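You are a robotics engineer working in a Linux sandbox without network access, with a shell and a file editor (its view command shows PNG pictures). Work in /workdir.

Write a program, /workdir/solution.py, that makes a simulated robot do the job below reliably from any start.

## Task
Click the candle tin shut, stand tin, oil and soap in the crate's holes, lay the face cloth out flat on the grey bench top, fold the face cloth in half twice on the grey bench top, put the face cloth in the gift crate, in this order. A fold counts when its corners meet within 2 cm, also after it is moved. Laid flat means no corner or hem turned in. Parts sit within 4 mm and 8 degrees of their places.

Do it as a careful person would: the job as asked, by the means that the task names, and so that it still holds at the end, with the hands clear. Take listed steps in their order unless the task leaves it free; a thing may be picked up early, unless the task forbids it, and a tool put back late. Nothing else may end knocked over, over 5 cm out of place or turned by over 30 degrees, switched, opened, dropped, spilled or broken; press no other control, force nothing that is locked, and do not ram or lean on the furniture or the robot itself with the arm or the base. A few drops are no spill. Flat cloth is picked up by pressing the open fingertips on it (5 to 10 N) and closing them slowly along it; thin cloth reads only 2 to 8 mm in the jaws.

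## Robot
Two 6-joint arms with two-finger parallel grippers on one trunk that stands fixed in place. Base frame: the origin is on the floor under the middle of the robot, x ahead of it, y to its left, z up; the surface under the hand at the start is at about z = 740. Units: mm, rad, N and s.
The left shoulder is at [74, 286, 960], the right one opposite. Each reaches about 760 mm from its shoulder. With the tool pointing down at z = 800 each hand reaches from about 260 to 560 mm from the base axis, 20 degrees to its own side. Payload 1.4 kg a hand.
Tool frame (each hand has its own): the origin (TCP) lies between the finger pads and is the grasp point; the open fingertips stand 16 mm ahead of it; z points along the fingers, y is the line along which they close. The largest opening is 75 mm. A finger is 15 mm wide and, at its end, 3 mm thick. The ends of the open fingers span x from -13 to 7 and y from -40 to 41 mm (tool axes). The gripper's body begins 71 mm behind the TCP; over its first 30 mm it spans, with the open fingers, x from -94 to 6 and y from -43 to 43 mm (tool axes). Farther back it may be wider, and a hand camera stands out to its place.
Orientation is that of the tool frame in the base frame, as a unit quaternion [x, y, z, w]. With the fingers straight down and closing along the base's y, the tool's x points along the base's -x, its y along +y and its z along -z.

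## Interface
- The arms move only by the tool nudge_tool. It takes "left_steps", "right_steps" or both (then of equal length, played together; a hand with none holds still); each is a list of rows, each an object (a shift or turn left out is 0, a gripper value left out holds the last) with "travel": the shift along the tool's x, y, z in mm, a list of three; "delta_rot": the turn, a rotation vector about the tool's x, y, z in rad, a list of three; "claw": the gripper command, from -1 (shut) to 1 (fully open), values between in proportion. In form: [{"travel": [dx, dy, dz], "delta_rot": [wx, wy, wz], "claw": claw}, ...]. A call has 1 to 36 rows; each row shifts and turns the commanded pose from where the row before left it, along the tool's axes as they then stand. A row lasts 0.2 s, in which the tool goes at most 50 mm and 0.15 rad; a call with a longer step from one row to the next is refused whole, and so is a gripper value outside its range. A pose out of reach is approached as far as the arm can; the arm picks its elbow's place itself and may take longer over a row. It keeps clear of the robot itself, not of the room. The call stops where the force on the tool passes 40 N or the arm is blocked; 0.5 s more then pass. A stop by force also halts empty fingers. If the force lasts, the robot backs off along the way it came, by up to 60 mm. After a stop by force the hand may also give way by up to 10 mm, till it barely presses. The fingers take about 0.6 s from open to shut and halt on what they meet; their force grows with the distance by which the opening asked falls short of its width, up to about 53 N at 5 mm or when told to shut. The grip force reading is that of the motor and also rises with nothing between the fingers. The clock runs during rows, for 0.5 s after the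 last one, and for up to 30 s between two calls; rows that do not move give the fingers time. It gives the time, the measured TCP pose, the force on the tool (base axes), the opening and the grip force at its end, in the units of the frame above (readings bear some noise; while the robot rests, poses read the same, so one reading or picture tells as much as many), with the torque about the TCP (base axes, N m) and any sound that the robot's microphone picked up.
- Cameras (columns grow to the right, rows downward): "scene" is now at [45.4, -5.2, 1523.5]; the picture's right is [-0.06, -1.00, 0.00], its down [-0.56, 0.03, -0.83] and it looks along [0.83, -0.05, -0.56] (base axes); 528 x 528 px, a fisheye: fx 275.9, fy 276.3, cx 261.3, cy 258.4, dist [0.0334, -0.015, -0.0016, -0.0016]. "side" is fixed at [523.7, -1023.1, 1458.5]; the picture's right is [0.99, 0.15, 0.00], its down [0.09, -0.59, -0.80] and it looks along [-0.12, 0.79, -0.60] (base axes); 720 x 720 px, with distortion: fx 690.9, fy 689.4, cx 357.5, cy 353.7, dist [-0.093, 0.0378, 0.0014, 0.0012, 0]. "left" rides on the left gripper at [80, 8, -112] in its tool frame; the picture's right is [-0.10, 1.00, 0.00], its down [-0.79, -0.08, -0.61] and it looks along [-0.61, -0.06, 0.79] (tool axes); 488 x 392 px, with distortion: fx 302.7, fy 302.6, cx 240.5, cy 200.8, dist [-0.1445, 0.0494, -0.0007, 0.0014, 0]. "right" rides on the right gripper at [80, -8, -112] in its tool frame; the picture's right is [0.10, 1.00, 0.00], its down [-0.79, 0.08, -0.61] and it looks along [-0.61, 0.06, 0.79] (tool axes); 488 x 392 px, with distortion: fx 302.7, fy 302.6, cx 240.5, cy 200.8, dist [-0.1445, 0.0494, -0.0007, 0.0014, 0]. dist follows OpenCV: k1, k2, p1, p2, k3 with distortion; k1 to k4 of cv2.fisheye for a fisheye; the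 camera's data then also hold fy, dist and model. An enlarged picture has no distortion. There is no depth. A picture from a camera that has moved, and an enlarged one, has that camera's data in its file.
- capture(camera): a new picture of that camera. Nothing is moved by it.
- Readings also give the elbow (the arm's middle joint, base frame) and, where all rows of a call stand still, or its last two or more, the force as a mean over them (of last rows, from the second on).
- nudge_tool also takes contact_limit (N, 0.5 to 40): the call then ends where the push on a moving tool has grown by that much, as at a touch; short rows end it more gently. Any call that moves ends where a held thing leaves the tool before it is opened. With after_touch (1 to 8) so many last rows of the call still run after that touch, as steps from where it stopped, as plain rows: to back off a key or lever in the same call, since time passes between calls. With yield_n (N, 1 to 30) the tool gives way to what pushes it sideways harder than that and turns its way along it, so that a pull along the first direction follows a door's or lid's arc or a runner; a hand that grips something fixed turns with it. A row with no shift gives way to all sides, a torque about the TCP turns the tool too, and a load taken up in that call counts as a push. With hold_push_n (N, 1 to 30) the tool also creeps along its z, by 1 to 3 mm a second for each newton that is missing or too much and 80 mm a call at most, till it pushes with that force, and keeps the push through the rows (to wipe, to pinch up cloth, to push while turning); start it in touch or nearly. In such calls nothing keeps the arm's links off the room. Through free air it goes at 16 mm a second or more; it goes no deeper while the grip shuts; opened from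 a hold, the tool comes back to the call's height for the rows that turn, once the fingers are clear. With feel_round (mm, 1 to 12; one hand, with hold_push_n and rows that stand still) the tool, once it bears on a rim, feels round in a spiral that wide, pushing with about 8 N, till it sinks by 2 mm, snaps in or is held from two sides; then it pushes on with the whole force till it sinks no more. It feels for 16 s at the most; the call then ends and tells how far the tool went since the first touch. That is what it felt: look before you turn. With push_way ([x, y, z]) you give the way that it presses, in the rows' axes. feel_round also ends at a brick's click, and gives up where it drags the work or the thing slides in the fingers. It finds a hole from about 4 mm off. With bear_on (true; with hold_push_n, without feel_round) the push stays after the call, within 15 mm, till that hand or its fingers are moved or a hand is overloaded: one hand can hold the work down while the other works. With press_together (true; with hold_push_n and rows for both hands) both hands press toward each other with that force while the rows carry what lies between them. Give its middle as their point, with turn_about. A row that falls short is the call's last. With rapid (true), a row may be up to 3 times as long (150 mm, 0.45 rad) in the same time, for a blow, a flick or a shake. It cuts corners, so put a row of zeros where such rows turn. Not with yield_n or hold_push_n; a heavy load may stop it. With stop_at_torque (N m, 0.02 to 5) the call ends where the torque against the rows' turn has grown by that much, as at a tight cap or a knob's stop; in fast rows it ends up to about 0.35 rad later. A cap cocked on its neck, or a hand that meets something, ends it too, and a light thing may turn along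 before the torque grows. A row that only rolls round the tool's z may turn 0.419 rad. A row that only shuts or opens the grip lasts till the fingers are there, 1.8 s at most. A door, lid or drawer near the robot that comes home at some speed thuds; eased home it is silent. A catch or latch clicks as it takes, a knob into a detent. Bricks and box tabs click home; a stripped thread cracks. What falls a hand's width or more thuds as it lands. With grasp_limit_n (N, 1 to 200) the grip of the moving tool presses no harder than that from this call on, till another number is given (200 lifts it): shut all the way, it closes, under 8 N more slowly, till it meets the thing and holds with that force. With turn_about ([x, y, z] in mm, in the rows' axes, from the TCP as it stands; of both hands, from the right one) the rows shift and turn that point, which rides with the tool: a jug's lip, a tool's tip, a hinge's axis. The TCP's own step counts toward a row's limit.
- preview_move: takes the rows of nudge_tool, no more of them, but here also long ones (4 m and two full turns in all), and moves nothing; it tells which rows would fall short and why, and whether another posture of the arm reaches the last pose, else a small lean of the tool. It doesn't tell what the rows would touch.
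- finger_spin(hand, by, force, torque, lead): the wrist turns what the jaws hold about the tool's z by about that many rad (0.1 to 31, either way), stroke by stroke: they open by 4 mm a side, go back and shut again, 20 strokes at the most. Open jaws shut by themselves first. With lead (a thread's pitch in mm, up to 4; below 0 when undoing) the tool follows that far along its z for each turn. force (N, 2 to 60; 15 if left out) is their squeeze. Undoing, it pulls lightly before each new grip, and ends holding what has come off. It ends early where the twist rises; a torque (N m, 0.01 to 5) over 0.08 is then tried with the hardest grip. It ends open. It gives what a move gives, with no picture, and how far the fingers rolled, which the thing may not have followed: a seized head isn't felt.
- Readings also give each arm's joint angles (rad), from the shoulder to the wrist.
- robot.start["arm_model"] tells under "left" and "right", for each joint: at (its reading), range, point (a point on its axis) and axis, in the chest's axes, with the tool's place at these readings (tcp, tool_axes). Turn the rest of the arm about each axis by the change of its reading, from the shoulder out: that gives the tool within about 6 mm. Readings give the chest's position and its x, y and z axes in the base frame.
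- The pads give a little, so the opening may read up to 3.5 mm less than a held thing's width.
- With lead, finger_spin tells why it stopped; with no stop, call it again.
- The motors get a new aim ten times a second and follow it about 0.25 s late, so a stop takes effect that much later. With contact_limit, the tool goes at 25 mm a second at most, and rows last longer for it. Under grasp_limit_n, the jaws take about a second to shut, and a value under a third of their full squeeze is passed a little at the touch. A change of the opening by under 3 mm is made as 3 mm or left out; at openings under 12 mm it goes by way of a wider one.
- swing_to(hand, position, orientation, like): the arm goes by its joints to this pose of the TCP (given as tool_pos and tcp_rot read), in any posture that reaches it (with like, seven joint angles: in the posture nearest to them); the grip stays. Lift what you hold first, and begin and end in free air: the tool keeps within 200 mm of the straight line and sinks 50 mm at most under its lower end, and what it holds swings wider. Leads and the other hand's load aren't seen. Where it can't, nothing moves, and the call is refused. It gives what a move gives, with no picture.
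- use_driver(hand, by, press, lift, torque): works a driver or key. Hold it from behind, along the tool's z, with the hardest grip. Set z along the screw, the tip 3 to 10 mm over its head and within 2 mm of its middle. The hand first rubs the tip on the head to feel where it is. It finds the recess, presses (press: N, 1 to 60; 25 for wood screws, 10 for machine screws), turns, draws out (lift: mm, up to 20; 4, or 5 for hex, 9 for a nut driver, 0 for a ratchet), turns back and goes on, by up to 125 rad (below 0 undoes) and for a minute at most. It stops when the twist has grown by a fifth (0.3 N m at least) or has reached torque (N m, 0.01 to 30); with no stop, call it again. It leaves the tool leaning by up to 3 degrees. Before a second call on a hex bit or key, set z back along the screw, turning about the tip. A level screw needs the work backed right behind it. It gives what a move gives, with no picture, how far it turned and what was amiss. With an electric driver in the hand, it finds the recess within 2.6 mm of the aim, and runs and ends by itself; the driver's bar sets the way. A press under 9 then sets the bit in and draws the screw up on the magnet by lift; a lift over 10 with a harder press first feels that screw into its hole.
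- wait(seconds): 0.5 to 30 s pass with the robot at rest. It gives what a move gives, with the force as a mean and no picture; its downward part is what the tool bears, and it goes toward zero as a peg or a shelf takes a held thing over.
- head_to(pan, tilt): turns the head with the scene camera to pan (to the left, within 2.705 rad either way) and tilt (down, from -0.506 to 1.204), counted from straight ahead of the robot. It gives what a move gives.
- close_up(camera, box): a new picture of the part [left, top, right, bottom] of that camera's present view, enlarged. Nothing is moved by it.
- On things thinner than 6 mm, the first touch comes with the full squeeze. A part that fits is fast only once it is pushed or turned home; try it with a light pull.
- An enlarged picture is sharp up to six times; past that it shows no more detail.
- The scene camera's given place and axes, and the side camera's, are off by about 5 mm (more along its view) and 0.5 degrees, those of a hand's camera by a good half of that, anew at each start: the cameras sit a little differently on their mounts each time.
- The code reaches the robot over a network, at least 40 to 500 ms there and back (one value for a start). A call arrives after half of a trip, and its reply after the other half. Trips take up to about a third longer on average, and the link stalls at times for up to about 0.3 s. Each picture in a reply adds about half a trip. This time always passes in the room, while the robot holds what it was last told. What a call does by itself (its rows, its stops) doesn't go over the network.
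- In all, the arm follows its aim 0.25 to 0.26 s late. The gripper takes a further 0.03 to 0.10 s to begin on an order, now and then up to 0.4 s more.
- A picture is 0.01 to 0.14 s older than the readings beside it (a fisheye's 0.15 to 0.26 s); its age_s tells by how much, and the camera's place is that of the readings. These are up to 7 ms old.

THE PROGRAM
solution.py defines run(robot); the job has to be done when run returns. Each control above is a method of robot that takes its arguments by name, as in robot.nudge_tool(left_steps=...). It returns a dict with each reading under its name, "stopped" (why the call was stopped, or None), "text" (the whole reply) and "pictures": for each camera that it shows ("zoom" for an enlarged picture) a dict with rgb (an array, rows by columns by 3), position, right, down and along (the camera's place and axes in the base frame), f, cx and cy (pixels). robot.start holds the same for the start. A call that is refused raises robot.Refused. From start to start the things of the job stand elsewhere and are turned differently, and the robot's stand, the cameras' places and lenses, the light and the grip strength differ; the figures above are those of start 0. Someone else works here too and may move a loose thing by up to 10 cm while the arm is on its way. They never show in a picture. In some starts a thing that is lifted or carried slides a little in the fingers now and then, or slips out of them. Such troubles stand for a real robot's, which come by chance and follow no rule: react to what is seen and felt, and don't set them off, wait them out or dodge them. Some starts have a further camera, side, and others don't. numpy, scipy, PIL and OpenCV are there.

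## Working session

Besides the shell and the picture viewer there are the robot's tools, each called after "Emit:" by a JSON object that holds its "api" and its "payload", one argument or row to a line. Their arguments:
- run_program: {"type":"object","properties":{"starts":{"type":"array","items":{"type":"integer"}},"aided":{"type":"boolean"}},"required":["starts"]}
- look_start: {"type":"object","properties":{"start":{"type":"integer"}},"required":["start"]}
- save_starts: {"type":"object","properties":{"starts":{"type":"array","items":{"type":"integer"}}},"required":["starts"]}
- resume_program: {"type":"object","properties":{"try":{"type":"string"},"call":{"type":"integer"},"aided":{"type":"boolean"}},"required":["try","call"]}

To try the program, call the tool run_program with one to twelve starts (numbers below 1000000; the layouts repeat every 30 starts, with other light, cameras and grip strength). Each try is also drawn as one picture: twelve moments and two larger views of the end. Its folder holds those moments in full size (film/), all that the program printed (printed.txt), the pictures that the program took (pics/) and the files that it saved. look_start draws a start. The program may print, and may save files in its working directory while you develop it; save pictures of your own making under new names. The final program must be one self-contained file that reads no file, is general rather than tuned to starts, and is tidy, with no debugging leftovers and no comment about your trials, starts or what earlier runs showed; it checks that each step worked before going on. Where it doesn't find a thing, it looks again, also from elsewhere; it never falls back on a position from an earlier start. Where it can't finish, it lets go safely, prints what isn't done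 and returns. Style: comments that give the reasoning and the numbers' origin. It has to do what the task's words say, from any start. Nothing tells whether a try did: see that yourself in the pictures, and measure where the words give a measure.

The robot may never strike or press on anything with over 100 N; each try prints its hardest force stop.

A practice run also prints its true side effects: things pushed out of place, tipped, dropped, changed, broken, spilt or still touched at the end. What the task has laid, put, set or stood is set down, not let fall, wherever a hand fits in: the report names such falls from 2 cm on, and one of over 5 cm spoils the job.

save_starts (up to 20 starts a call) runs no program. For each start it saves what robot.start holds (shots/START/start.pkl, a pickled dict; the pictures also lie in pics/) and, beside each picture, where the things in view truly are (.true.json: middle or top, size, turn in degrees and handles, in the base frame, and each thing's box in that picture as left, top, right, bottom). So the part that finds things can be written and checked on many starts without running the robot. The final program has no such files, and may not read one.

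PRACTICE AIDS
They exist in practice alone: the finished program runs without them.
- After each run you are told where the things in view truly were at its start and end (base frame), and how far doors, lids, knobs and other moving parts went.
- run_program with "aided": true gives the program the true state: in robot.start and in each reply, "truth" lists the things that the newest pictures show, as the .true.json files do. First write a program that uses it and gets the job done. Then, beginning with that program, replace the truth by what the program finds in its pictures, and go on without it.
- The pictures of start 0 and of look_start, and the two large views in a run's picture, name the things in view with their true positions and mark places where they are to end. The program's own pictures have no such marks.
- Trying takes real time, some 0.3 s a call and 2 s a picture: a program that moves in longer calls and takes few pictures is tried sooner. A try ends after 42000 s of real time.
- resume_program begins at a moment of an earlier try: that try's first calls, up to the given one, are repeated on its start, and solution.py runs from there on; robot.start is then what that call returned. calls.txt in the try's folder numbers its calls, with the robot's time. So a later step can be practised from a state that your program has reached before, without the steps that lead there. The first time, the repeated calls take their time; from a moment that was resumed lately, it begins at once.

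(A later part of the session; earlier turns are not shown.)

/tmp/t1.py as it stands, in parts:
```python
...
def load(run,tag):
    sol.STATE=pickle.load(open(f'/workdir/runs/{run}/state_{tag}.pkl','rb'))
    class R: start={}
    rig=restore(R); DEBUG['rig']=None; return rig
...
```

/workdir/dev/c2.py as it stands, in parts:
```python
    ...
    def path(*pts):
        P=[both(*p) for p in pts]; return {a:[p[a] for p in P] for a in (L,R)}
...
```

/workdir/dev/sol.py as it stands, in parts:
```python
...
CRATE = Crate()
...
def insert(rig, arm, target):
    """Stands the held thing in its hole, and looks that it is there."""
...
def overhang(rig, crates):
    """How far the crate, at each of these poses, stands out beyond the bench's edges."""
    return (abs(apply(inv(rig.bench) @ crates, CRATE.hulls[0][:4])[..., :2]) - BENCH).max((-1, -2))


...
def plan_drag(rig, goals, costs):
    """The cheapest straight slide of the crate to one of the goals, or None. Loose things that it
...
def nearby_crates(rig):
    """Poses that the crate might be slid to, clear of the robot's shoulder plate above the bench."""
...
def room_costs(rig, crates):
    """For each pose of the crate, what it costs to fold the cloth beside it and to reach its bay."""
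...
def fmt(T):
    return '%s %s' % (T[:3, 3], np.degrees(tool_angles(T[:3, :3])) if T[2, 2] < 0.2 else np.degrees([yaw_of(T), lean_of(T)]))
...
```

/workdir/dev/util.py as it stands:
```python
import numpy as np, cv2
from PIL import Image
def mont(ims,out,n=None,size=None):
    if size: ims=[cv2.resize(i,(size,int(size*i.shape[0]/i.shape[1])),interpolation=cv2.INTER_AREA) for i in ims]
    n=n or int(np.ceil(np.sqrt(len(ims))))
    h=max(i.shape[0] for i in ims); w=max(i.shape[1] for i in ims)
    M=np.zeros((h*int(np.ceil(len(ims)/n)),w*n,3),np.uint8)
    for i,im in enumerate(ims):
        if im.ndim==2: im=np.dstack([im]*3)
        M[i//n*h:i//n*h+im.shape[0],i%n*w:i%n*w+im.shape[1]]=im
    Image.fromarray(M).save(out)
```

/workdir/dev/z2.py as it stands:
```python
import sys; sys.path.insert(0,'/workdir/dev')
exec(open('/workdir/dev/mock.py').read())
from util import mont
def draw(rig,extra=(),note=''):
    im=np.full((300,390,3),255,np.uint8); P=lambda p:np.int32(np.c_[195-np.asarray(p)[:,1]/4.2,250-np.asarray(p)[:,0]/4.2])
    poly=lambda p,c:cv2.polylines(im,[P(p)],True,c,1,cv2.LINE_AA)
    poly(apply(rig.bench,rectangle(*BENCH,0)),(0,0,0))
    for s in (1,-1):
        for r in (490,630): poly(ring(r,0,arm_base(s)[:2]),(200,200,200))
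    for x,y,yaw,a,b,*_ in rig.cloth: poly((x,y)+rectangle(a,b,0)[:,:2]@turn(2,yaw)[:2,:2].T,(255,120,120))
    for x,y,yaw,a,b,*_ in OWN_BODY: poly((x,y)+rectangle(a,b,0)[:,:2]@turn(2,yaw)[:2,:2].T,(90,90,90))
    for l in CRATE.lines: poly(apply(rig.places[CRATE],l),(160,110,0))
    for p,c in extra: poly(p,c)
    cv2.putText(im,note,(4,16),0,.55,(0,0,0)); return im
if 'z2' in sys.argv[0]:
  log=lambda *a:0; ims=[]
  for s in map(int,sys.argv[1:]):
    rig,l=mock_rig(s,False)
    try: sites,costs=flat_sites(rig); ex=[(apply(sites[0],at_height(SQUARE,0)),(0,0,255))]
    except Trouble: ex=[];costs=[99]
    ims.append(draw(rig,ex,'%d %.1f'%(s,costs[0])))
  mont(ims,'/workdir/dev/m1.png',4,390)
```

View /workdir/dev/m1.png

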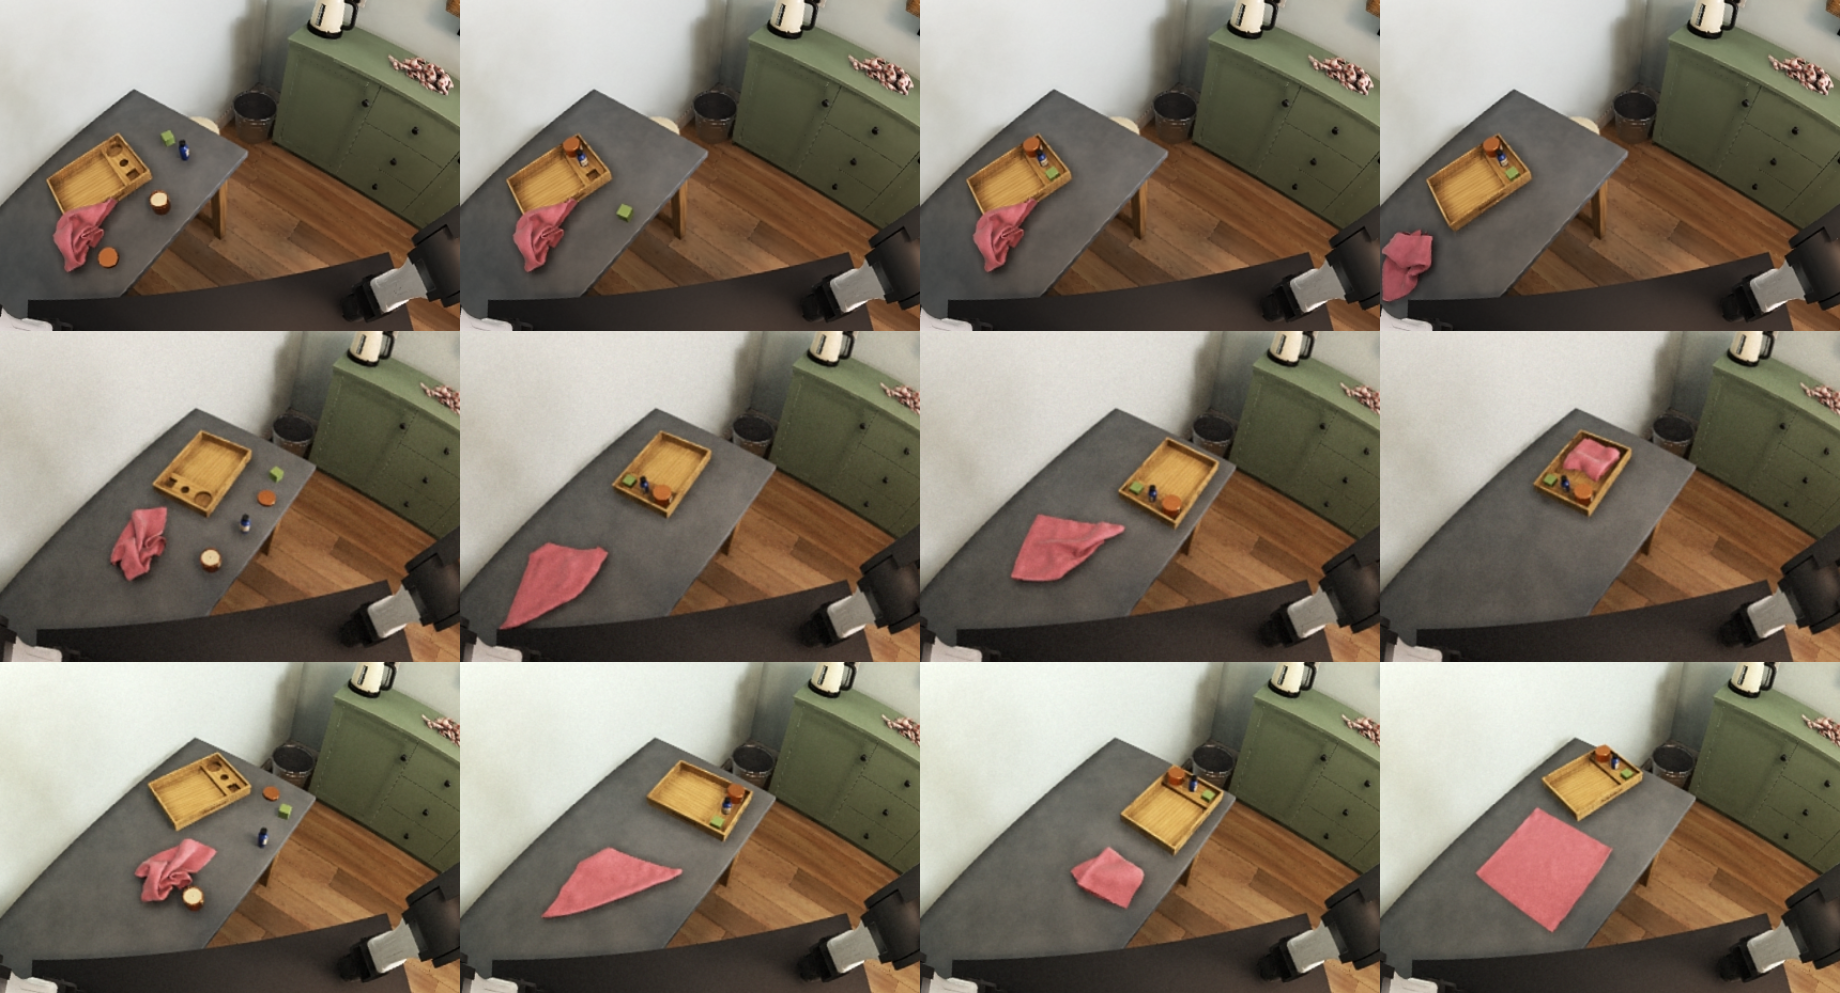

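```bash
cd /workdir; cat > /tmp/t5.py <<'E'
import sys; sys.path.insert(0,'/tmp')
from t1 import *
import time
rig=load('037_start79','filled'); rig.cloth=[]
print(fmt(rig.bench), fmt(rig.places[CRATE]))
goals = np.concatenate([rig.places[CRATE][None], nearby_crates(rig)]); costs=room_costs(rig,goals); print(len(goals), np.isfinite(costs).sum())
ok=overhang(rig, goals) < max(overhang(rig, rig.places[CRATE]), -12) + 2
for k in np.argsort(costs)[:12]: print(fmt(goals[k]),round(costs[k],1),ok[k], overhang(rig,goals[k]).round())
print((np.isfinite(costs)&ok).sum())
for m in (2,6,100):
    t=time.time(); d=plan_drag(rig,goals,np.where(costs<costs.min()+m,costs,np.inf)); print(m,d and (d.arm.name,fmt(d.path[-1]),d.cost),time.time()-t)
E
python3 /tmp/t5.py; python3 dev/f5.py "[19]"
```

```text
[415.4 396.7 740. ] [43.  0.] [555.1 303.9 740. ] [-57.9   0. ]
6004 90
[264.6 636.7 740. ] [-0.9  0. ] 3.2 True -39.0
[357.8 593.2 740. ] [-0.9  0. ] 3.2 False -0.0
[308.2 668.2 740. ] [6.6 0. ] 3.2 False 17.0
[392.3 569.8 740. ] [8. 0.] 3.2 False 11.0
[354.9 576.6 740. ] [-3.7  0. ] 3.2 True -15.0
[364.5 567.3 740. ] [-53.8   0. ] 3.2 True -68.0
[298.3 687.2 740. ] [-7.5  0. ] 3.2 False 16.0
[283.7 665.3 740. ] [-96.5   0. ] 3.2 False -4.0
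[304.7 644.7 740. ] [-25.9   0. ] 3.2 True -31.0
[263.8 712.  740. ] [-67.5   0. ] 3.2 True -16.0
[312.9 612.5 740. ] [-60.6   0. ] 3.2 True -60.0
[368.  657.1 740. ] [-23.5   0. ] 3.2 False 28.0
54
2 ('left', '[364.5 567.3 740. ] [-53.8   0. ]', np.float64(3.900755380927166)) 0.01721978187561035
6 ('left', '[364.5 567.3 740. ] [-53.8   0. ]', np.float64(3.900755380927166)) 0.01589822769165039
100 ('left', '[364.5 567.3 740. ] [-53.8   0. ]', np.float64(3.900755380927166)) 0.015811920166015625
19 max tilt 53 | room inf | CLEAR | SLIDE l [-217, 222] -2 | flat [522, 173] -40 3.4 | f1 drag 65 l90/29 r90/14 0.30 | f2 l90/29 0.20 | st l90/0 0.02 | fetch l90/0 0.20 5 s
```

```bash
cd /workdir; cat src/60_cloth_moves.py
```

```text
# ------------------------------------------------------ carrying the cloth
# Most work on the cloth is one kind of move: pinch it, lift it, and draw it down onto a site.
# The pinches ride in a frame whose x points from them to the cloth's body.

# Its place in that frame, at the start and once the cloth hangs, the hand's possible orientations
# in it (each with a cost), and the opening to begin with: 30 mm gathers one layer, 60 mm all.
Pinch = namedtuple("Pinch", "at spread grips opening")
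Hold = namedtuple("Hold", "pinch R")
HOVER = 75.0
WALL_ROOM = 33.0                    # at a carry's end, for correcting the aim and letting go
GRIPPED = 1.2                       # empty jaws read under 1 mm, cloth 2 mm or more
QUARTER = np.pi / 2


def closing_along(line, cost=0.0):
    return [(tool(line + QUARTER), cost), (tool(line - QUARTER), cost)]


def tilted_along(line):
    """Grips whose jaws close along a line, at several tilts; the carry keeps the one it begins with."""
    return [(tool(line + way, tilt), 0.4 * abs(tilt)) for way in (QUARTER, -QUARTER) for tilt in (0, 0.25, 0.5, 0.7)]


def fingertips(T):
    return T[..., :3, 3] + FINGERTIP * T[..., :3, 2]


def reaching(arm, tips, R, free=1.0, swing=0.0, step=0.04):
    """Poses with the fingertips at `tips`, swung outward from the orientation R as the reach needs
    (else by `swing`), and their cost, which is infinite out of reach. Unless `free`, the jaws stay
    level, and the arm keeps 20 mm of its stretch in hand, so that it can push."""
    hinge, jaws = at_height(heading(bearing(tips - arm_base(arm.side)) - np.pi / 2), 0), R[..., 1]
    level = jaws * (jaws * hinge).sum(-1, keepdims=True)
    swings = np.arange(-0.32, 1.3, step)
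    R = rotmat(unit(level + np.asarray(free)[..., None] * (hinge - level))[..., None, :] * swings[:, None]) @ R[..., None, :, :]
    T = pose(tips[..., None, :] - FINGERTIP * R[..., 2] + 6 * abs(R[..., 2:, 0]) * UP, R)      # the tip is 12 mm wide
    lowest = apply(T, [(100, 0, -105), (-94, 45, -56), (-94, -45, -56)])[..., 2].min(-1)     # camera and body
    bent = arm.joints(T)[..., 2] > 0.8 - 0.22 * np.asarray(free)[..., None]
    cost = abs(swings - np.asarray(swing)[..., None])
    cost = np.where((arm.slack(T) > 0.1) & bent & (lowest > TABLE + 18), cost, np.inf)
    return np.take_along_axis(T, cost.argmin(-1)[..., None, None, None], -3)[..., 0, :, :], cost.min(-1)


def stations(frame, rows):
    """Poses in a frame, from rows of x and height, and perhaps yaw and y."""
    x, height, yaw, y = np.array([tuple(row) + (0, 0)[:4 - len(row)] for row in rows], float).T
    return frame[..., None, :, :] @ pose(np.c_[x, y, height], turn(2, yaw))


def course(start, lift, site, lay):
    """Frames in small steps up from the start and down onto the site, and how many lead up to over the site."""
    keys = np.concatenate([stations(start, lift), stations(site, lay)])
    pieces = [between(A, B, int(rows_needed(A, B, 22)) + 1) for A, B in zip(keys, keys[1:])]
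    return np.concatenate(pieces), sum(map(len, pieces[:len(lift)]))


def holding(arm, frames, at, R, free=1.0, swing=0.0, step=0.04):
    """The poses and costs of a hand that rides in the frames."""
    tips = (frames @ np.concatenate([at_height(at, 0), np.ones(np.shape(at)[:-1] + (1,))], -1)[..., None])[..., :3, 0]
    swing = swing * np.minimum((tips[..., 2] - TABLE) / 250, 1)
    return reaching(arm, tips, frames[..., :3, :3] @ R, free, swing, step)


def downward(arms):
    """Straight down in the tools' axes, as a way to push. Two hands share one."""
    return unit(-sum(arm.T[2, :3] for arm in arms)).tolist()


def closing(arms):
    """Gripper commands that shut the fingers slowly, by 5 mm a row."""
    return [claw_for(w) for w in np.r_[np.arange(max(arm.opening for arm in arms) - 5, 8, -5), 0]]


def free_sites(rig, footprint, run, around, clearance=22, but=()):
    """Frames, many with the middle of `footprint` near the point `around`, in which that lies on the
    bench, clear of its edges, of the things and of the robot's shoulder plate, which would hide it.
    `run` are points that the hanging cloth passes."""
    rng, n = np.random.default_rng(2), 24000
    middles = around + rng.normal(0, 1, (n, 2)) * rng.uniform(40, 240, (n, 1))
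    sites = standing(middles, rng.uniform(-np.pi, np.pi, n)) @ pose(at_height(-np.mean(footprint, 0), 0))
    sites = sites[np.min([norm(sites[:, :2, 3] - arm_base(side)[:2]) for side in (1, -1)], 0) < 720]
    for points, edge in ((footprint, 14), (run, -25)):
        sites = sites[(BENCH - abs(apply(inv(rig.bench) @ sites, at_height(points, 0))[..., :2])).min((1, 2)) > edge]
    for points, plate in ((footprint, 45), (run, 25)):
        spots = apply(sites, at_height(np.vstack([points, along_loop(np.array(points, float), 30)[0]]), 10))
        sites = sites[((distance(spots + 120 * UP, OWN_BODY) > plate)
                       & (distance(spots, [rig.wall()]) > 22) & (distance(spots, rig.things(but)) > clearance)).all(-1)]
    return sites[:2500]


class Carry:
    """A planned move of the cloth: which hand holds where, and the poses that it goes through."""

    def __init__(self, rig, holds, start, lift, site, lay, swing=0.0):
        self.rig, self.holds, self.start, self.site = rig, holds, start, site
        self.frames, self.top = course(start, [(0, 8)] + lift, site, lay)
        progress = np.clip(np.arange(len(self.frames)) / self.top, 0, 1)[:, None]
        free = np.maximum.accumulate(np.clip((self.frames[:, 2, 3] - TABLE - 15) / 60, 0, 1))
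        self.tracks, self.down, self.feasible = {}, {}, True
        for arm, (pinch, R) in holds.items():
            at = pinch.at + progress ** 3 * np.subtract(pinch.spread, pinch.at)
            self.tracks[arm], cost = holding(arm, self.frames, at, R, free, swing)
            # Hands that lean towards each other come in from their own sides.
            at = pinch.at - np.outer([40, 15, 0], R[:2, 2])
            self.down[arm], reach = holding(arm, stations(start, [(0, HOVER), (0, 35), (0, 0)]), at, R,
                                            np.array([1, 0.3, 0]))
            self.feasible &= np.isfinite(cost.sum() + reach.sum())

    def clear(self):
        """Whether the arms keep clear of everything but the bench and the crate's floor."""
        rig = self.rig
        solids = [s for s in rig.things() if s[-1] > TABLE + CRATE.FLOOR + 1] + [rig.wall()]
        ways = {arm: np.concatenate([self.down[arm], self.tracks[arm][::2], self.tracks[arm][-1:]]) for arm in self.holds}
        for arm, way in ways.items():
            other = rig.other(arm)
            beside = ways.get(other, np.broadcast_to(other.rest, way.shape))
            if rig.room(arm, way, self.holds[arm].pinch.opening, beside, solids).min() < 7:
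                return False
            if gap(arm.body(way[-1]), [rig.wall()]) < WALL_ROOM:
                return False
        return True

    def gather(self, arms, settle, push):
        """Presses the open fingertips on the cloth and closes them along it, as the task says."""
        for _ in range(4):          # cloth that slips under a fingertip may end the call early
            reply = self.rig.still(arms, [None] * settle + closing(arms), push_way=downward(arms), hold_push_n=push)
            if reply["stopped"]: log("   gather stop:", reply["stopped"][:100], [fmt(a.T) for a in arms])  #D
            if max(norm(fingertips(arm.T) - fingertips(self.down[arm][2])) for arm in arms) > 32:
                raise Trouble("the fingertips slid off their spot on the cloth")
            if not reply["stopped"]:
                return
            settle = 0

    def pinch(self):
        """Hands that push the same way pinch together. A miss is tried again, a little wider and firmer."""
        rig, arms = self.rig, list(self.holds)
        for attempt in range(3):
            opening = min(self.holds[arms[0]].pinch.opening + 5 * attempt, WIDE_OPEN)
            rig.move({arm: [self.down[arm][1], shifted(self.down[arm][2], UP * (5 + opening / 7))] for arm in arms},
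                     16, opening)
            trace(rig, "down")  #D
            settle, push = (5, 8) if opening < 50 else (8, 9)
            alike = norm(arms[0].T[2, :3] - arms[-1].T[2, :3]) < 0.35
            for group in [arms] if alike else [[arm] for arm in arms]:
                self.gather(group, settle, push + attempt)
            for arm in arms:  #D
                log("pinch", attempt, opening, arm.name, fmt(arm.T), "off", fingertips(arm.T) - fingertips(self.down[arm][2]), "w", arm.opening, arm.force)  #D
            arms = [arm for arm in arms if arm.opening < GRIPPED]
            if not arms:
                return
            rig.move({arm: shifted(arm.T, UP * 15) for arm in arms}, 10)
        raise Trouble("the cloth could not be pinched")

    def follow(self, first, last):
        """Goes along a part of the tracks; after a stop, on from the nearest pose. Cloth that one
        hand loses early is put back, so that it keeps its shape."""
        for _ in range(4):
            stopped = self.rig.move({arm: track[first:last] for arm, track in self.tracks.items()}, 30)
            first += np.argmin(sum(norm(track[first:last, :3, 3] - arm.T[:3, 3]) for arm, track in self.tracks.items()))
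            lost = [arm.opening < GRIPPED for arm in self.holds]
            if any(lost) and first < self.top:
                self.rig.move({arm: track[first::-1] for arm, track in self.tracks.items()}, 30)
            if all(lost) or any(lost) and first < self.top:
                raise Trouble("the cloth slipped out")
            if not stopped:
                return
        raise Trouble("the cloth could not be carried on")

    def let_go(self, drift=(0, 0, 0), opening=36.0):
        """Opens the fingers while they drift on, apart and up, which draws out what the pinches had gathered."""
        rig, tracks = self.rig, {}
        for arm in self.holds:
            outward = unit(arm.T[:3, 3] - rig.other(arm).T[:3, 3]) * (1, 1, 0) * (len(self.holds) - 1)
            by = np.array(drift) @ [self.site[:3, 0], outward, UP] + UP * abs(arm.T[2, 1]) * opening / 2
            keys = [arm.T]
            for tips in fingertips(arm.T) + np.array([by, by + 20 * UP, by + HOVER * UP + 20 * outward]):
                T, cost = reaching(arm, tips, keys[-1][:3, :3])
                T = shifted(T, tips - fingertips(T))
                keys.append(T if cost < 0.35 and min(gap(arm.body(T), [rig.wall()]), arm.leeway(T)) > 5 else keys[-1])
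            tracks[arm] = np.concatenate([between(A, B, n) for A, B, n in zip(keys, keys[1:], (6, 3, 4))])
        rig.play(tracks, [claw_for(w) for w in np.linspace(max(arm.opening for arm in tracks) + 5, opening, 5)])

    def press_open(self):
        """Opens the fingers wide while they press lightly, which flattens a thick ridge."""
        rig, (arm,) = self.rig, self.holds
        claws = [claw_for(w) for w in np.arange(arm.opening + 5, WIDE_OPEN + 4, 4)]
        rig.still([arm], [None] * 4 + claws + [None] * 2, hold_push_n=3.0, push_way=downward([arm]))
        trace(rig, "opened")  #D
        rig.move({arm: [shifted(arm.T, 30 * UP), backed(arm.T, 20, 60)]}, 25, WIDE_OPEN)

    def run(self, aim=None):
        """Does all but let go. `aim` is asked over the site by how much each hand's way down has to be shifted."""
        self.rig.travel({arm: self.down[arm][0] if arm in self.holds else arm.rest for arm in self.rig.arms},
                        max(hold.pinch.opening for hold in self.holds.values()))
        try:
            self.pinch()
            trace(self.rig, "pinched")  #D
            self.follow(0, 5)       # a poor pinch fails on the first centimetres
            if aim:
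                self.follow(5, self.top)
                trace(self.rig, "hung")  #D
                ramp = np.clip((np.arange(len(self.frames)) + 1 - self.top) / 3, 0, 1)[:, None]
                self.tracks = {arm: shifted(self.tracks[arm], ramp * at_height(by, 0)) for arm, by in aim().items()}
            self.follow(self.top if aim else 5, None)
            trace(self.rig, "laid")  #D
        except Trouble:
            self.let_go()
            raise
        return self


def plan_carry(rig, start, pinches, lift, sites, costs, lay, swing=0.0):
    """The cheapest clear Carry, or None. `lift` is its way up from the frame `start`, `lay` its way
    down onto one of the sites, each of which has a cost of its own."""
    near, far = stations(start, [(0, 0), lift[-1]]), stations(sites, [lay[0], lay[-1]])
    plans = []
    for arms in permutations(rig.arms, len(pinches)):
        choices = []
        for arm, pinch in zip(arms, pinches):
            options = []
            for R, penalty in pinch.grips:
                first = holding(arm, near, pinch.at, R, np.array([0, 1]), swing)[1]
                if np.isfinite(first.sum()):
                    last = holding(arm, far, pinch.spread, R, 1.0, swing, 0.16)[1]
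                    options.append((Hold(pinch, R), penalty + first[0] + last @ (0.3, 1)))
            choices.append(options)
        for chosen in product(*choices):
            total = costs + sum(cost for _, cost in chosen)
            if len(arms) == 2:      # the left hand stays on the left, or nearly
                left = np.sign(arms[0].side * pinches[0].at[1])
                across = np.minimum(left * sites[:, 1, 1], left * start[1, 1])
                total = total + np.where(across < -0.35, np.inf, np.maximum(-across, 0))
            best = np.argsort(total)[:np.isfinite(total).sum()]
            plans += [(total[i], dict(zip(arms, [hold for hold, _ in chosen])), sites[i])
                      for i in best[[k * k for k in range(10) if k * k < len(best)]]]
    for total, holds, site in sorted(plans, key=lambda plan: plan[0])[:60]:
        carry = Carry(rig, holds, start, lift, site, lay, swing)
        if carry.feasible and carry.clear():
            carry.cost = total
            return carry


def cheapest(plans):
    return min(filter(None, plans), key=lambda carry: carry.cost, default=None)


def stroke(rig, spot, by, level, push=2.5):
    """Slides the top layer, which lies `level` above the bench, with the tips of the shut fingers."""
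    tips = at_height([spot, spot, spot + by, spot + by], TABLE + level + np.array([55, 3, 3, 55]))
    plans = []
    for arm, off in product(rig.arms, np.arange(-1.6, 1.7, 0.4)):
        way, cost = reaching(arm, tips, tool(bearing(tips[0] - arm_base(arm.side)) + off))
        if np.isfinite(cost.sum()) and rig.room(arm, way, 0.0, rig.other(arm).rest, rig.things() + [rig.wall()]).min() > 4:
            plans.append((cost[1] + 0.1 * abs(off) + norm(arm.T[:3, 3] - tips[0]) / 3000, arm, way))
    if not plans:
        raise Trouble("no hand can stroke the cloth there")
    _, arm, way = min(plans, key=lambda plan: plan[0])
    rig.travel({arm: way[0]}, 0.0)
    rig.move({arm: way[1]}, 16)
    end = shifted(arm.T, at_height(by, 0))
    track = np.concatenate([[arm.T] * 4, between(arm.T, end, int(norm(by) / 4) + 2), [end]])
    rig.play({arm: track}, hold_push_n=push, push_way=downward([arm]))
    log("stroke", arm.name, "by", by, "went", fingertips(arm.T) - tips[1], arm.force)  #D
    rig.move({arm: [shifted(arm.T, UP * 15), way[3]]}, 15)
```

```bash
cd /workdir; cat src/70_folding.py; cat dev/s2.py
```

```text
# -------------------------------------------------------- folding the cloth
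MEET = 20.0                         # how near the corners have to be, from the task

# The cloth folded twice: its corners from the bottom layer up, how far each may be off, the two
# directions that point out of it there (away from the second fold and from the first), and what it lies on.
Stack = namedtuple("Stack", "corners doubt axes floor")
SETTLING = np.array([(-2, -7), (0, -7), (5, -7), (0, 0)])      # how hanging from a pinch shifts its corners
# Its open end then hangs down by 73 mm. Lowered like that, the bottom layer would be tucked under.
# So it is let down outside the crate and drawn in over the wall, which turns it outward.
STOW_LIFT = [(0, 40), (10, 175)]
STOW_LAY = [(x, height, 0, x / 13) for x, height in
            [(132, 180)] * 3 + [(132, 102), (108, 80), (60, 58), (42, 46), (25, 35), (12, 27), (0, 22)]]


def edge_frame(left, right):
    return standing((left + right) / 2, bearing(left - right) - QUARTER)


def near_first(rig, outline):
    """The four corners, anticlockwise from the left end of the hem that is the easiest to fold over."""
    orders = [np.roll(outline.rim[outline.quad], -k, 0) for k in range(4)]
    yaws = np.array([yaw_of(edge_frame(a, b)) for a, b, _, _ in orders])
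    return orders[np.argmin(np.minimum(folding_costs(rig, standing(outline.centre, yaws)), 9) + 0.1 * abs(yaws))]


def plan_first_fold(rig, corners, drag, aside):
    """Draws the cloth so far towards the robot, then lifts its near hem over to the far one, in an
    arc so low that it drags no more. Held 60 mm high, the hem reaches 22 mm less far."""
    a, b, c, d = corners
    half = norm(a - b) / 2 - 16
    pinches = [Pinch((0, y * half), (0, y * (half - 4)), tilted_along(0), 36.0) for y in (1, -1)]
    lift = [(0, 30), (min(22 - drag, 0), 60)] if drag else [(22, 30)]
    lift += [(62 - drag, 75), (110 - drag, 90)]
    return plan_carry(rig, edge_frame(a, b) @ pose([INSET, 0, 0]), pinches, lift,
                      (edge_frame(d, c) @ pose([-60 - drag, aside, 0]))[None], np.zeros(1), [(-62, 74), (-22, 43), (0, 18)])


def fold_once(rig, outline, aside=-7.5):
    """Both hands carry the near hem over to the far one. The pinch drags the cloth by a varying
    amount, so each hand looks at its far corner just before the layers touch; after that they
    cling together. Gives the four corners: right below, right above, left above, left below."""
    a, b, c, d = corners = near_first(rig, outline)
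    axes = ahead, left = edge_frame(d, c)[:2, :2].T
    # The second fold needs the strip's middle within about 450 mm, and all of it on the bench.
    room = min((apply(inv(rig.bench), at_height([a + d, b + c], 0) / 2)[:, 0].min() + BENCH[0] - 30)
               / (ahead @ rig.bench[:2, 0]), (c + d)[0] / 2 - 75 - 450)
    drags = [drag for drag in np.arange(min(room, 130), 25, -25)] + [0]
    carry, drag = next(((carry, drag) for drag in drags for carry in [plan_first_fold(rig, corners, drag, aside)] if carry),
                       (None, 0))
    if carry is None:
        raise NoWay("the hands cannot fold the cloth where it lies")
    log("drag", drag)  #D
    below = {arm: corner - (11 + drag) * ahead for arm, corner in zip(rig.arms, (d, c))}

    def aim():
        misses = []
        for arm in rig.arms:
            view = rig.hand_view(arm)
            below[arm] = lying_corner(view, below[arm], ahead, arm.side * left)
            save_view(rig, view, "f1_hand", corner=below[arm], u=ahead, w=arm.side * left)  #D
            # The unrolled corner comes to lie about 40 mm ahead of the fingertips.
            misses.append(axes @ (below[arm] - fingertips(carry.tracks[arm][-1])[:2]) - (39.5 + 1.5 * arm.side, -aside))
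        misses = np.array(misses)
        misses[:, 1] = misses[:, 1].mean()      # the hem does not stretch
        log("aim", misses.ravel())  #D
        return dict(zip(rig.arms, misses @ axes))

    watch(rig, carry, "f1", edge_frame(d, c) @ pose([-drag, 0, 0]), (a, b, c, d))  #D
    carry.run(aim).let_go(UNROLL)
    pairs = []
    for arm, view in zip(rig.arms, look_down(rig, {arm: at_height(xy, TABLE + 12) for arm, xy in below.items()})):
        out = np.array([ahead, arm.side * left])
        envelope = lying_corner(view, below[arm], *out, 14)
        above = top_corner(view, envelope, *out, 14)
        # Where the lower layer does not stick out, it lies where it was seen before.
        hidden = out @ (envelope - above) < 3
        pairs.append([above, envelope + (hidden * np.minimum(out @ (below[arm] - envelope), 0)) @ out])
        save_view(rig, view, "f1_down", corner=below[arm], u=out[0], w=out[1], found=pairs[-1], envelope=envelope)  #D
    log("pairs", ints(np.diff(pairs, axis=1)[:, 0] @ axes.T))  #D
    if norm(np.diff(pairs, axis=1)).max() > MEET + 1:
        raise Trouble("the corners of the first fold do not meet")
    return np.array(pairs[1][::-1] + pairs[0])


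def plan_second_fold(rig, corners, inside=68.0):
    """Plans to carry the strip's left end over to the right one, and gives the Stack to be expected."""
    taken = corners[2:].mean(0)
    yaw = bearing(corners[:2].mean(0) - taken)
    axes = turn(2, yaw)[:2, :2].T
    inset = 18 + ((corners[2:] - taken) @ axes[0]).min()
    # The strip is dragged a little, and its unrolled end comes to lie 27 mm farther from the
    # fingertips than it was. It is aimed 4 mm aside, since the top layer creeps out when it is stowed.
    still = corners[:2] - 9.5 * axes[0]
    start = standing(taken, yaw) @ pose([inset, -inside, 0])
    site = standing(still.mean(0), yaw) @ pose([-27 - inset, -4 - inside, 0])
    span = norm((site - start)[:2, 3])
    carry = plan_carry(rig, start, [Pinch((0, 0), (0, 0), tilted_along(0), 48.0)],
                       [(0.1 * span, 30), (0.28 * span, 0.29 * span), (0.5 * span, 0.4 * span)], site[None], np.zeros(1),
                       [(-0.28 * span, 0.29 * span + 15), (-0.1 * span, 55), (0, 30)])
    if carry is None:
        raise NoWay("no hand can fold the cloth again where it lies")
    # The inner layer has the shorter way round the fold, and comes out 21 mm longer.
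    inner = (axes @ (corners[2] - corners[3]) * (-1, 1) + (21, 0)) @ axes
    return carry, Stack(np.vstack([still, still.mean(0) + inner / 2, still.mean(0) - inner / 2]), (4, 4, 4, 2), axes, TABLE)


def fold_again(rig, corners):
    carry, stack = plan_second_fold(rig, corners)
    watch(rig, carry, "f2", standing(corners[0], yaw_of(carry.start)))  #D
    carry.run().let_go((12, 0, 4), 44.0)
    return stack


def sight_stack(rig, stack):
    """Where the folded cloth's top corner is, and the corner of all its layers together."""
    outline, out = look_at_cloth(rig, 4, stack.floor), stack.axes.sum(0)
    extent = np.ptp(outline.rim @ stack.axes.T, axis=0)
    log("extent", extent, outline.area / CLOTH ** 2)  #D
    trace(rig, "after")  #D
    if abs(extent - CLOTH / 2).max() > 45:
        raise Trouble("the cloth does not lie folded in four")
    within_crate = abs(apply(inv(rig.places[CRATE]), at_height(outline.rim, 0))[:, :2]) < (CRATE.X, CRATE.Y)
    if stack.floor > TABLE + 1 and not within_crate.all():
        raise Trouble("the cloth does not lie within the crate")
    guess, height = outline.rim[np.argmax(outline.rim @ out)], stack.floor - TABLE + 3.5 * LAYER
    point = at_height(guess - 8 * out, stack.floor + 15)
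    # The right hand has measured the lower corners, so it sees best how the upper ones lie to them.
    arm = min(rig.arms, key=lambda arm: overhead(rig, arm, point, rig.other(arm).rest)[1] + 15 * arm.side)
    view, = look_down(rig, {arm: point})
    rim = Outline(view, 4, stack.floor).rim
    envelope = lying_corner(view, rim[np.argmax(rim @ out - 0.5 * np.maximum(norm(rim - guess) - 30, 0))], *stack.axes, height)
    top = top_corner(view, envelope, *stack.axes, height)
    save_view(rig, view, "q_down", envelope=envelope, top=top, u=stack.axes[0], w=stack.axes[1], stack=tuple(stack), idx=DEBUG.get("idx"), arm=arm.name, extent=extent, guess=guess)  #D
    return top, envelope


def judge(stack, envelope):
    """Of the ways in which the corners may lie, those that fill the envelope: gives the Stack that
    they make on average, and the share of them in which all four corners meet."""
    doubt = np.array(stack.doubt)[:, None]
    ways = stack.corners @ stack.axes.T + doubt * np.random.default_rng(6).normal(size=(40000, 4, 2))
    misfit = norm(ways.max(1) - stack.axes @ envelope + 2) / 2.5
    weights = np.exp(-misfit ** 2 / 2) + 1e-9
    meet = norm(ways[:, :, None] - ways[:, None]).max((1, 2)) < MEET
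    corners = np.average(ways, 0, weights) @ stack.axes
    return stack._replace(corners=corners), weights @ meet / (weights.sum() + 2)


def check_fold(rig, stack, moved, wanted):
    """Looks at the folded cloth, whose `moved` layers go by where its top one is seen. Gives it as
    seen, if the chance that its corners meet is as high as wanted."""
    top, envelope = sight_stack(rig, stack)
    stack, chance = judge(stack._replace(corners=stack.corners + np.outer(moved, top - stack.corners[3])), envelope)
    log("CHANCE", chance, ints((stack.corners - top) @ stack.axes.T), "env", ints(stack.axes @ (envelope - top)))  #D
    if chance < wanted:
        raise Trouble("the folded cloth's corners do not meet")
    return stack


def stow_start(stack):
    """One wide pinch takes all four layers, in a ridge along the second fold."""
    return standing(stack.corners.mean(0) - (95, 66) @ stack.axes, bearing(stack.axes[0]), stack.floor + 12)


def bay_sites(crates):
    """The three sites in a crate's bay: one for each wall that the cloth may come in over."""
    return crates[..., None, :, :] @ pose(BAY, turn(2, np.arange(1, 4) * QUARTER)) @ pose([-20, 0, 0])


def plan_stow(rig, stack):
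    start, sites = stow_start(stack), bay_sites(rig.places[CRATE])
    return plan_carry(rig, start, [Pinch((0, 0), (0, 0), tilted_along(0), WIDE_OPEN)], STOW_LIFT,
                      sites, swerve(start, sites) / 20, STOW_LAY)


def stowing_costs(rig, stack, crates):
    """Roughly what stowing would cost with the crate at each of these poses."""
    start, frames = stow_start(stack), stations(bay_sites(crates), [STOW_LAY[0], STOW_LAY[3], STOW_LAY[-1]])
    best = np.full(len(crates), np.inf)
    for arm, (R, penalty) in product(rig.arms, tilted_along(0)):
        first, swing = holding(arm, start, (0, 0), R, 0.0)
        if np.isfinite(swing) and arm.leeway(first) > 7:
            T, cost = holding(arm, frames, (0, 0), R, 1.0, 0.0, 0.16)
            near_wall = gap(arm.body(T, 20.0), [rig.wall()]) < (14, 14, WALL_ROOM + 8)
            cost = np.where(near_wall | (arm.leeway(T) < 15), np.inf, cost) @ (0.15, 0.15, 1)
            best = np.minimum(best, penalty + swing + (cost + swerve(start, frames[..., -1, :, :]) / 20).min(-1))
    return best


def stow(rig, stack):
    """Puts the folded cloth in the crate's bay, and gives the Stack to be expected there. At full
    stretch the hand has to swing while it lays the cloth down, so the crate is slid nearer first."""
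    for enough in (0.36, 0.6, np.inf, None):
        look_round(rig, [])
        carry, goals = plan_stow(rig, stack), nearby_crates(rig)
        if enough is None or carry and carry.cost < enough:
            break
        goals = goals[np.argsort(beyond_reach(goals, [BAY], 540), kind="stable")[:1200]]
        costs = stowing_costs(rig, stack, goals)
        costs[(rows_needed(rig.places[CRATE], goals, 20) < 2) | (costs > (carry.cost - 0.15 if carry else 9))] = np.inf
        log("stow slide", carry and carry.cost, costs.min())  #D
        if not plan_drag(rig, goals, 6 * costs):
            break
        with rig.attempt():
            slide_crate(rig, goals, 6 * costs)
    if carry is None:
        raise NoWay("no hand can carry the folded cloth to the crate")
    watch(rig, carry, "st", carry.start)  #D
    carry.run().press_open()
    moved = carry.site @ inv(carry.start)
    corners = apply(moved, at_height(stack.corners + SETTLING @ stack.axes, 0))[:, :2]
    return Stack(corners, (5, 5, 5, 2), stack.axes @ moved[:2, :2].T, carry.site[2, 3])
def run(robot):
    rig=restore(robot); rig.note(rig.robot.wait(seconds=.5)); rig.overview(); v=variant('s2')
    opening,inset,push,steps=ARGS
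    idx=IDX; ia,ib,ic,id_=idx; order=[ic,ib,ia,id_]
    crate=rig.places[CRATE]; C=true_corners(rig)[order]; c=apply(inv(crate),C)[3]; sg=np.sign(c[:2]-BAY[:2])
    corner=np.array([60 if sg[0]>0 else -136,96*sg[1]]); out=crate[:2,:2]*sg
    def state(tag,arm=None):
        cr=true_thing(rig.truth,'crate'); P=apply(inv(crate),true_corners(rig)[order]); Q=(P[:,:2]-corner)*sg
        print(tag,ints(np.c_[Q,P[:,2]-5]),'S %.0f'%norm(Q[:,None]-Q).max(),'tip',arm and ints((apply(inv(crate),fingertips(arm.T))[:2]-corner)*sg),arm and ints(arm.force),cr and cr['centre'][:2])
    state('start'); top=(c[:2]-corner)*sg; W=lambda q,h:at_height(apply(crate,at_height(corner+sg*q,0))[:2],TABLE+h)
    plans=[]; inset0=inset
    for arm,off,tilt in product(rig.arms,np.arange(-3,3.2,.3),(0,.2,.4,.55,.7)):
        line=bearing(W(top,0)-arm_base(arm.side))+off; inset=inset0+abs(heading(line+np.pi/2)@out)*opening/2
        tips=np.array([W(top-inset,85),W(top-inset,33),W(3-inset,33),W(3-inset,85)])
        if tilt and abs(off)>1: continue
        way,cost=reaching(arm,tips,tool(line,tilt),np.array([1,0,0,1]))
        if cost[1:3].max()<.03 and np.isfinite(cost.sum()):
            room=rig.room(arm,way,opening,rig.other(arm).rest,rig.things()+[rig.wall()]).min()
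            if room>-1: plans.append((tilt-min(room,8)/30+abs(off)/20+inset.max()/100,arm,way,room))
    _,arm,way,room=min(plans,key=lambda p:p[0]); print(arm.name,fmt(way[1]),room)
    rig.travel({arm:way[0]},opening); rig.move({arm:way[1]},16); push_down(rig,arm,push,7); state('pressed',arm)
    at=top
    for s in steps:
        end=shifted(arm.T,W(np.zeros(2)+s,0)-W(at,0)); at=np.zeros(2)+s
        rig.play({arm:np.concatenate([between(arm.T,end,int(norm((end-arm.T)[:3,3])/4)+2),[end]])},hold_push_n=push,push_way=downward([arm])); state('over %d'%s,arm)
    rig.move({arm:[shifted(arm.T,UP*15),shifted(arm.T,UP*55)]},15); state('lifted',arm)
    view,=look_down(rig,{arm:W(np.zeros(2)-15,20)}); show(view,true_corners(rig),'down'); state('end')
```

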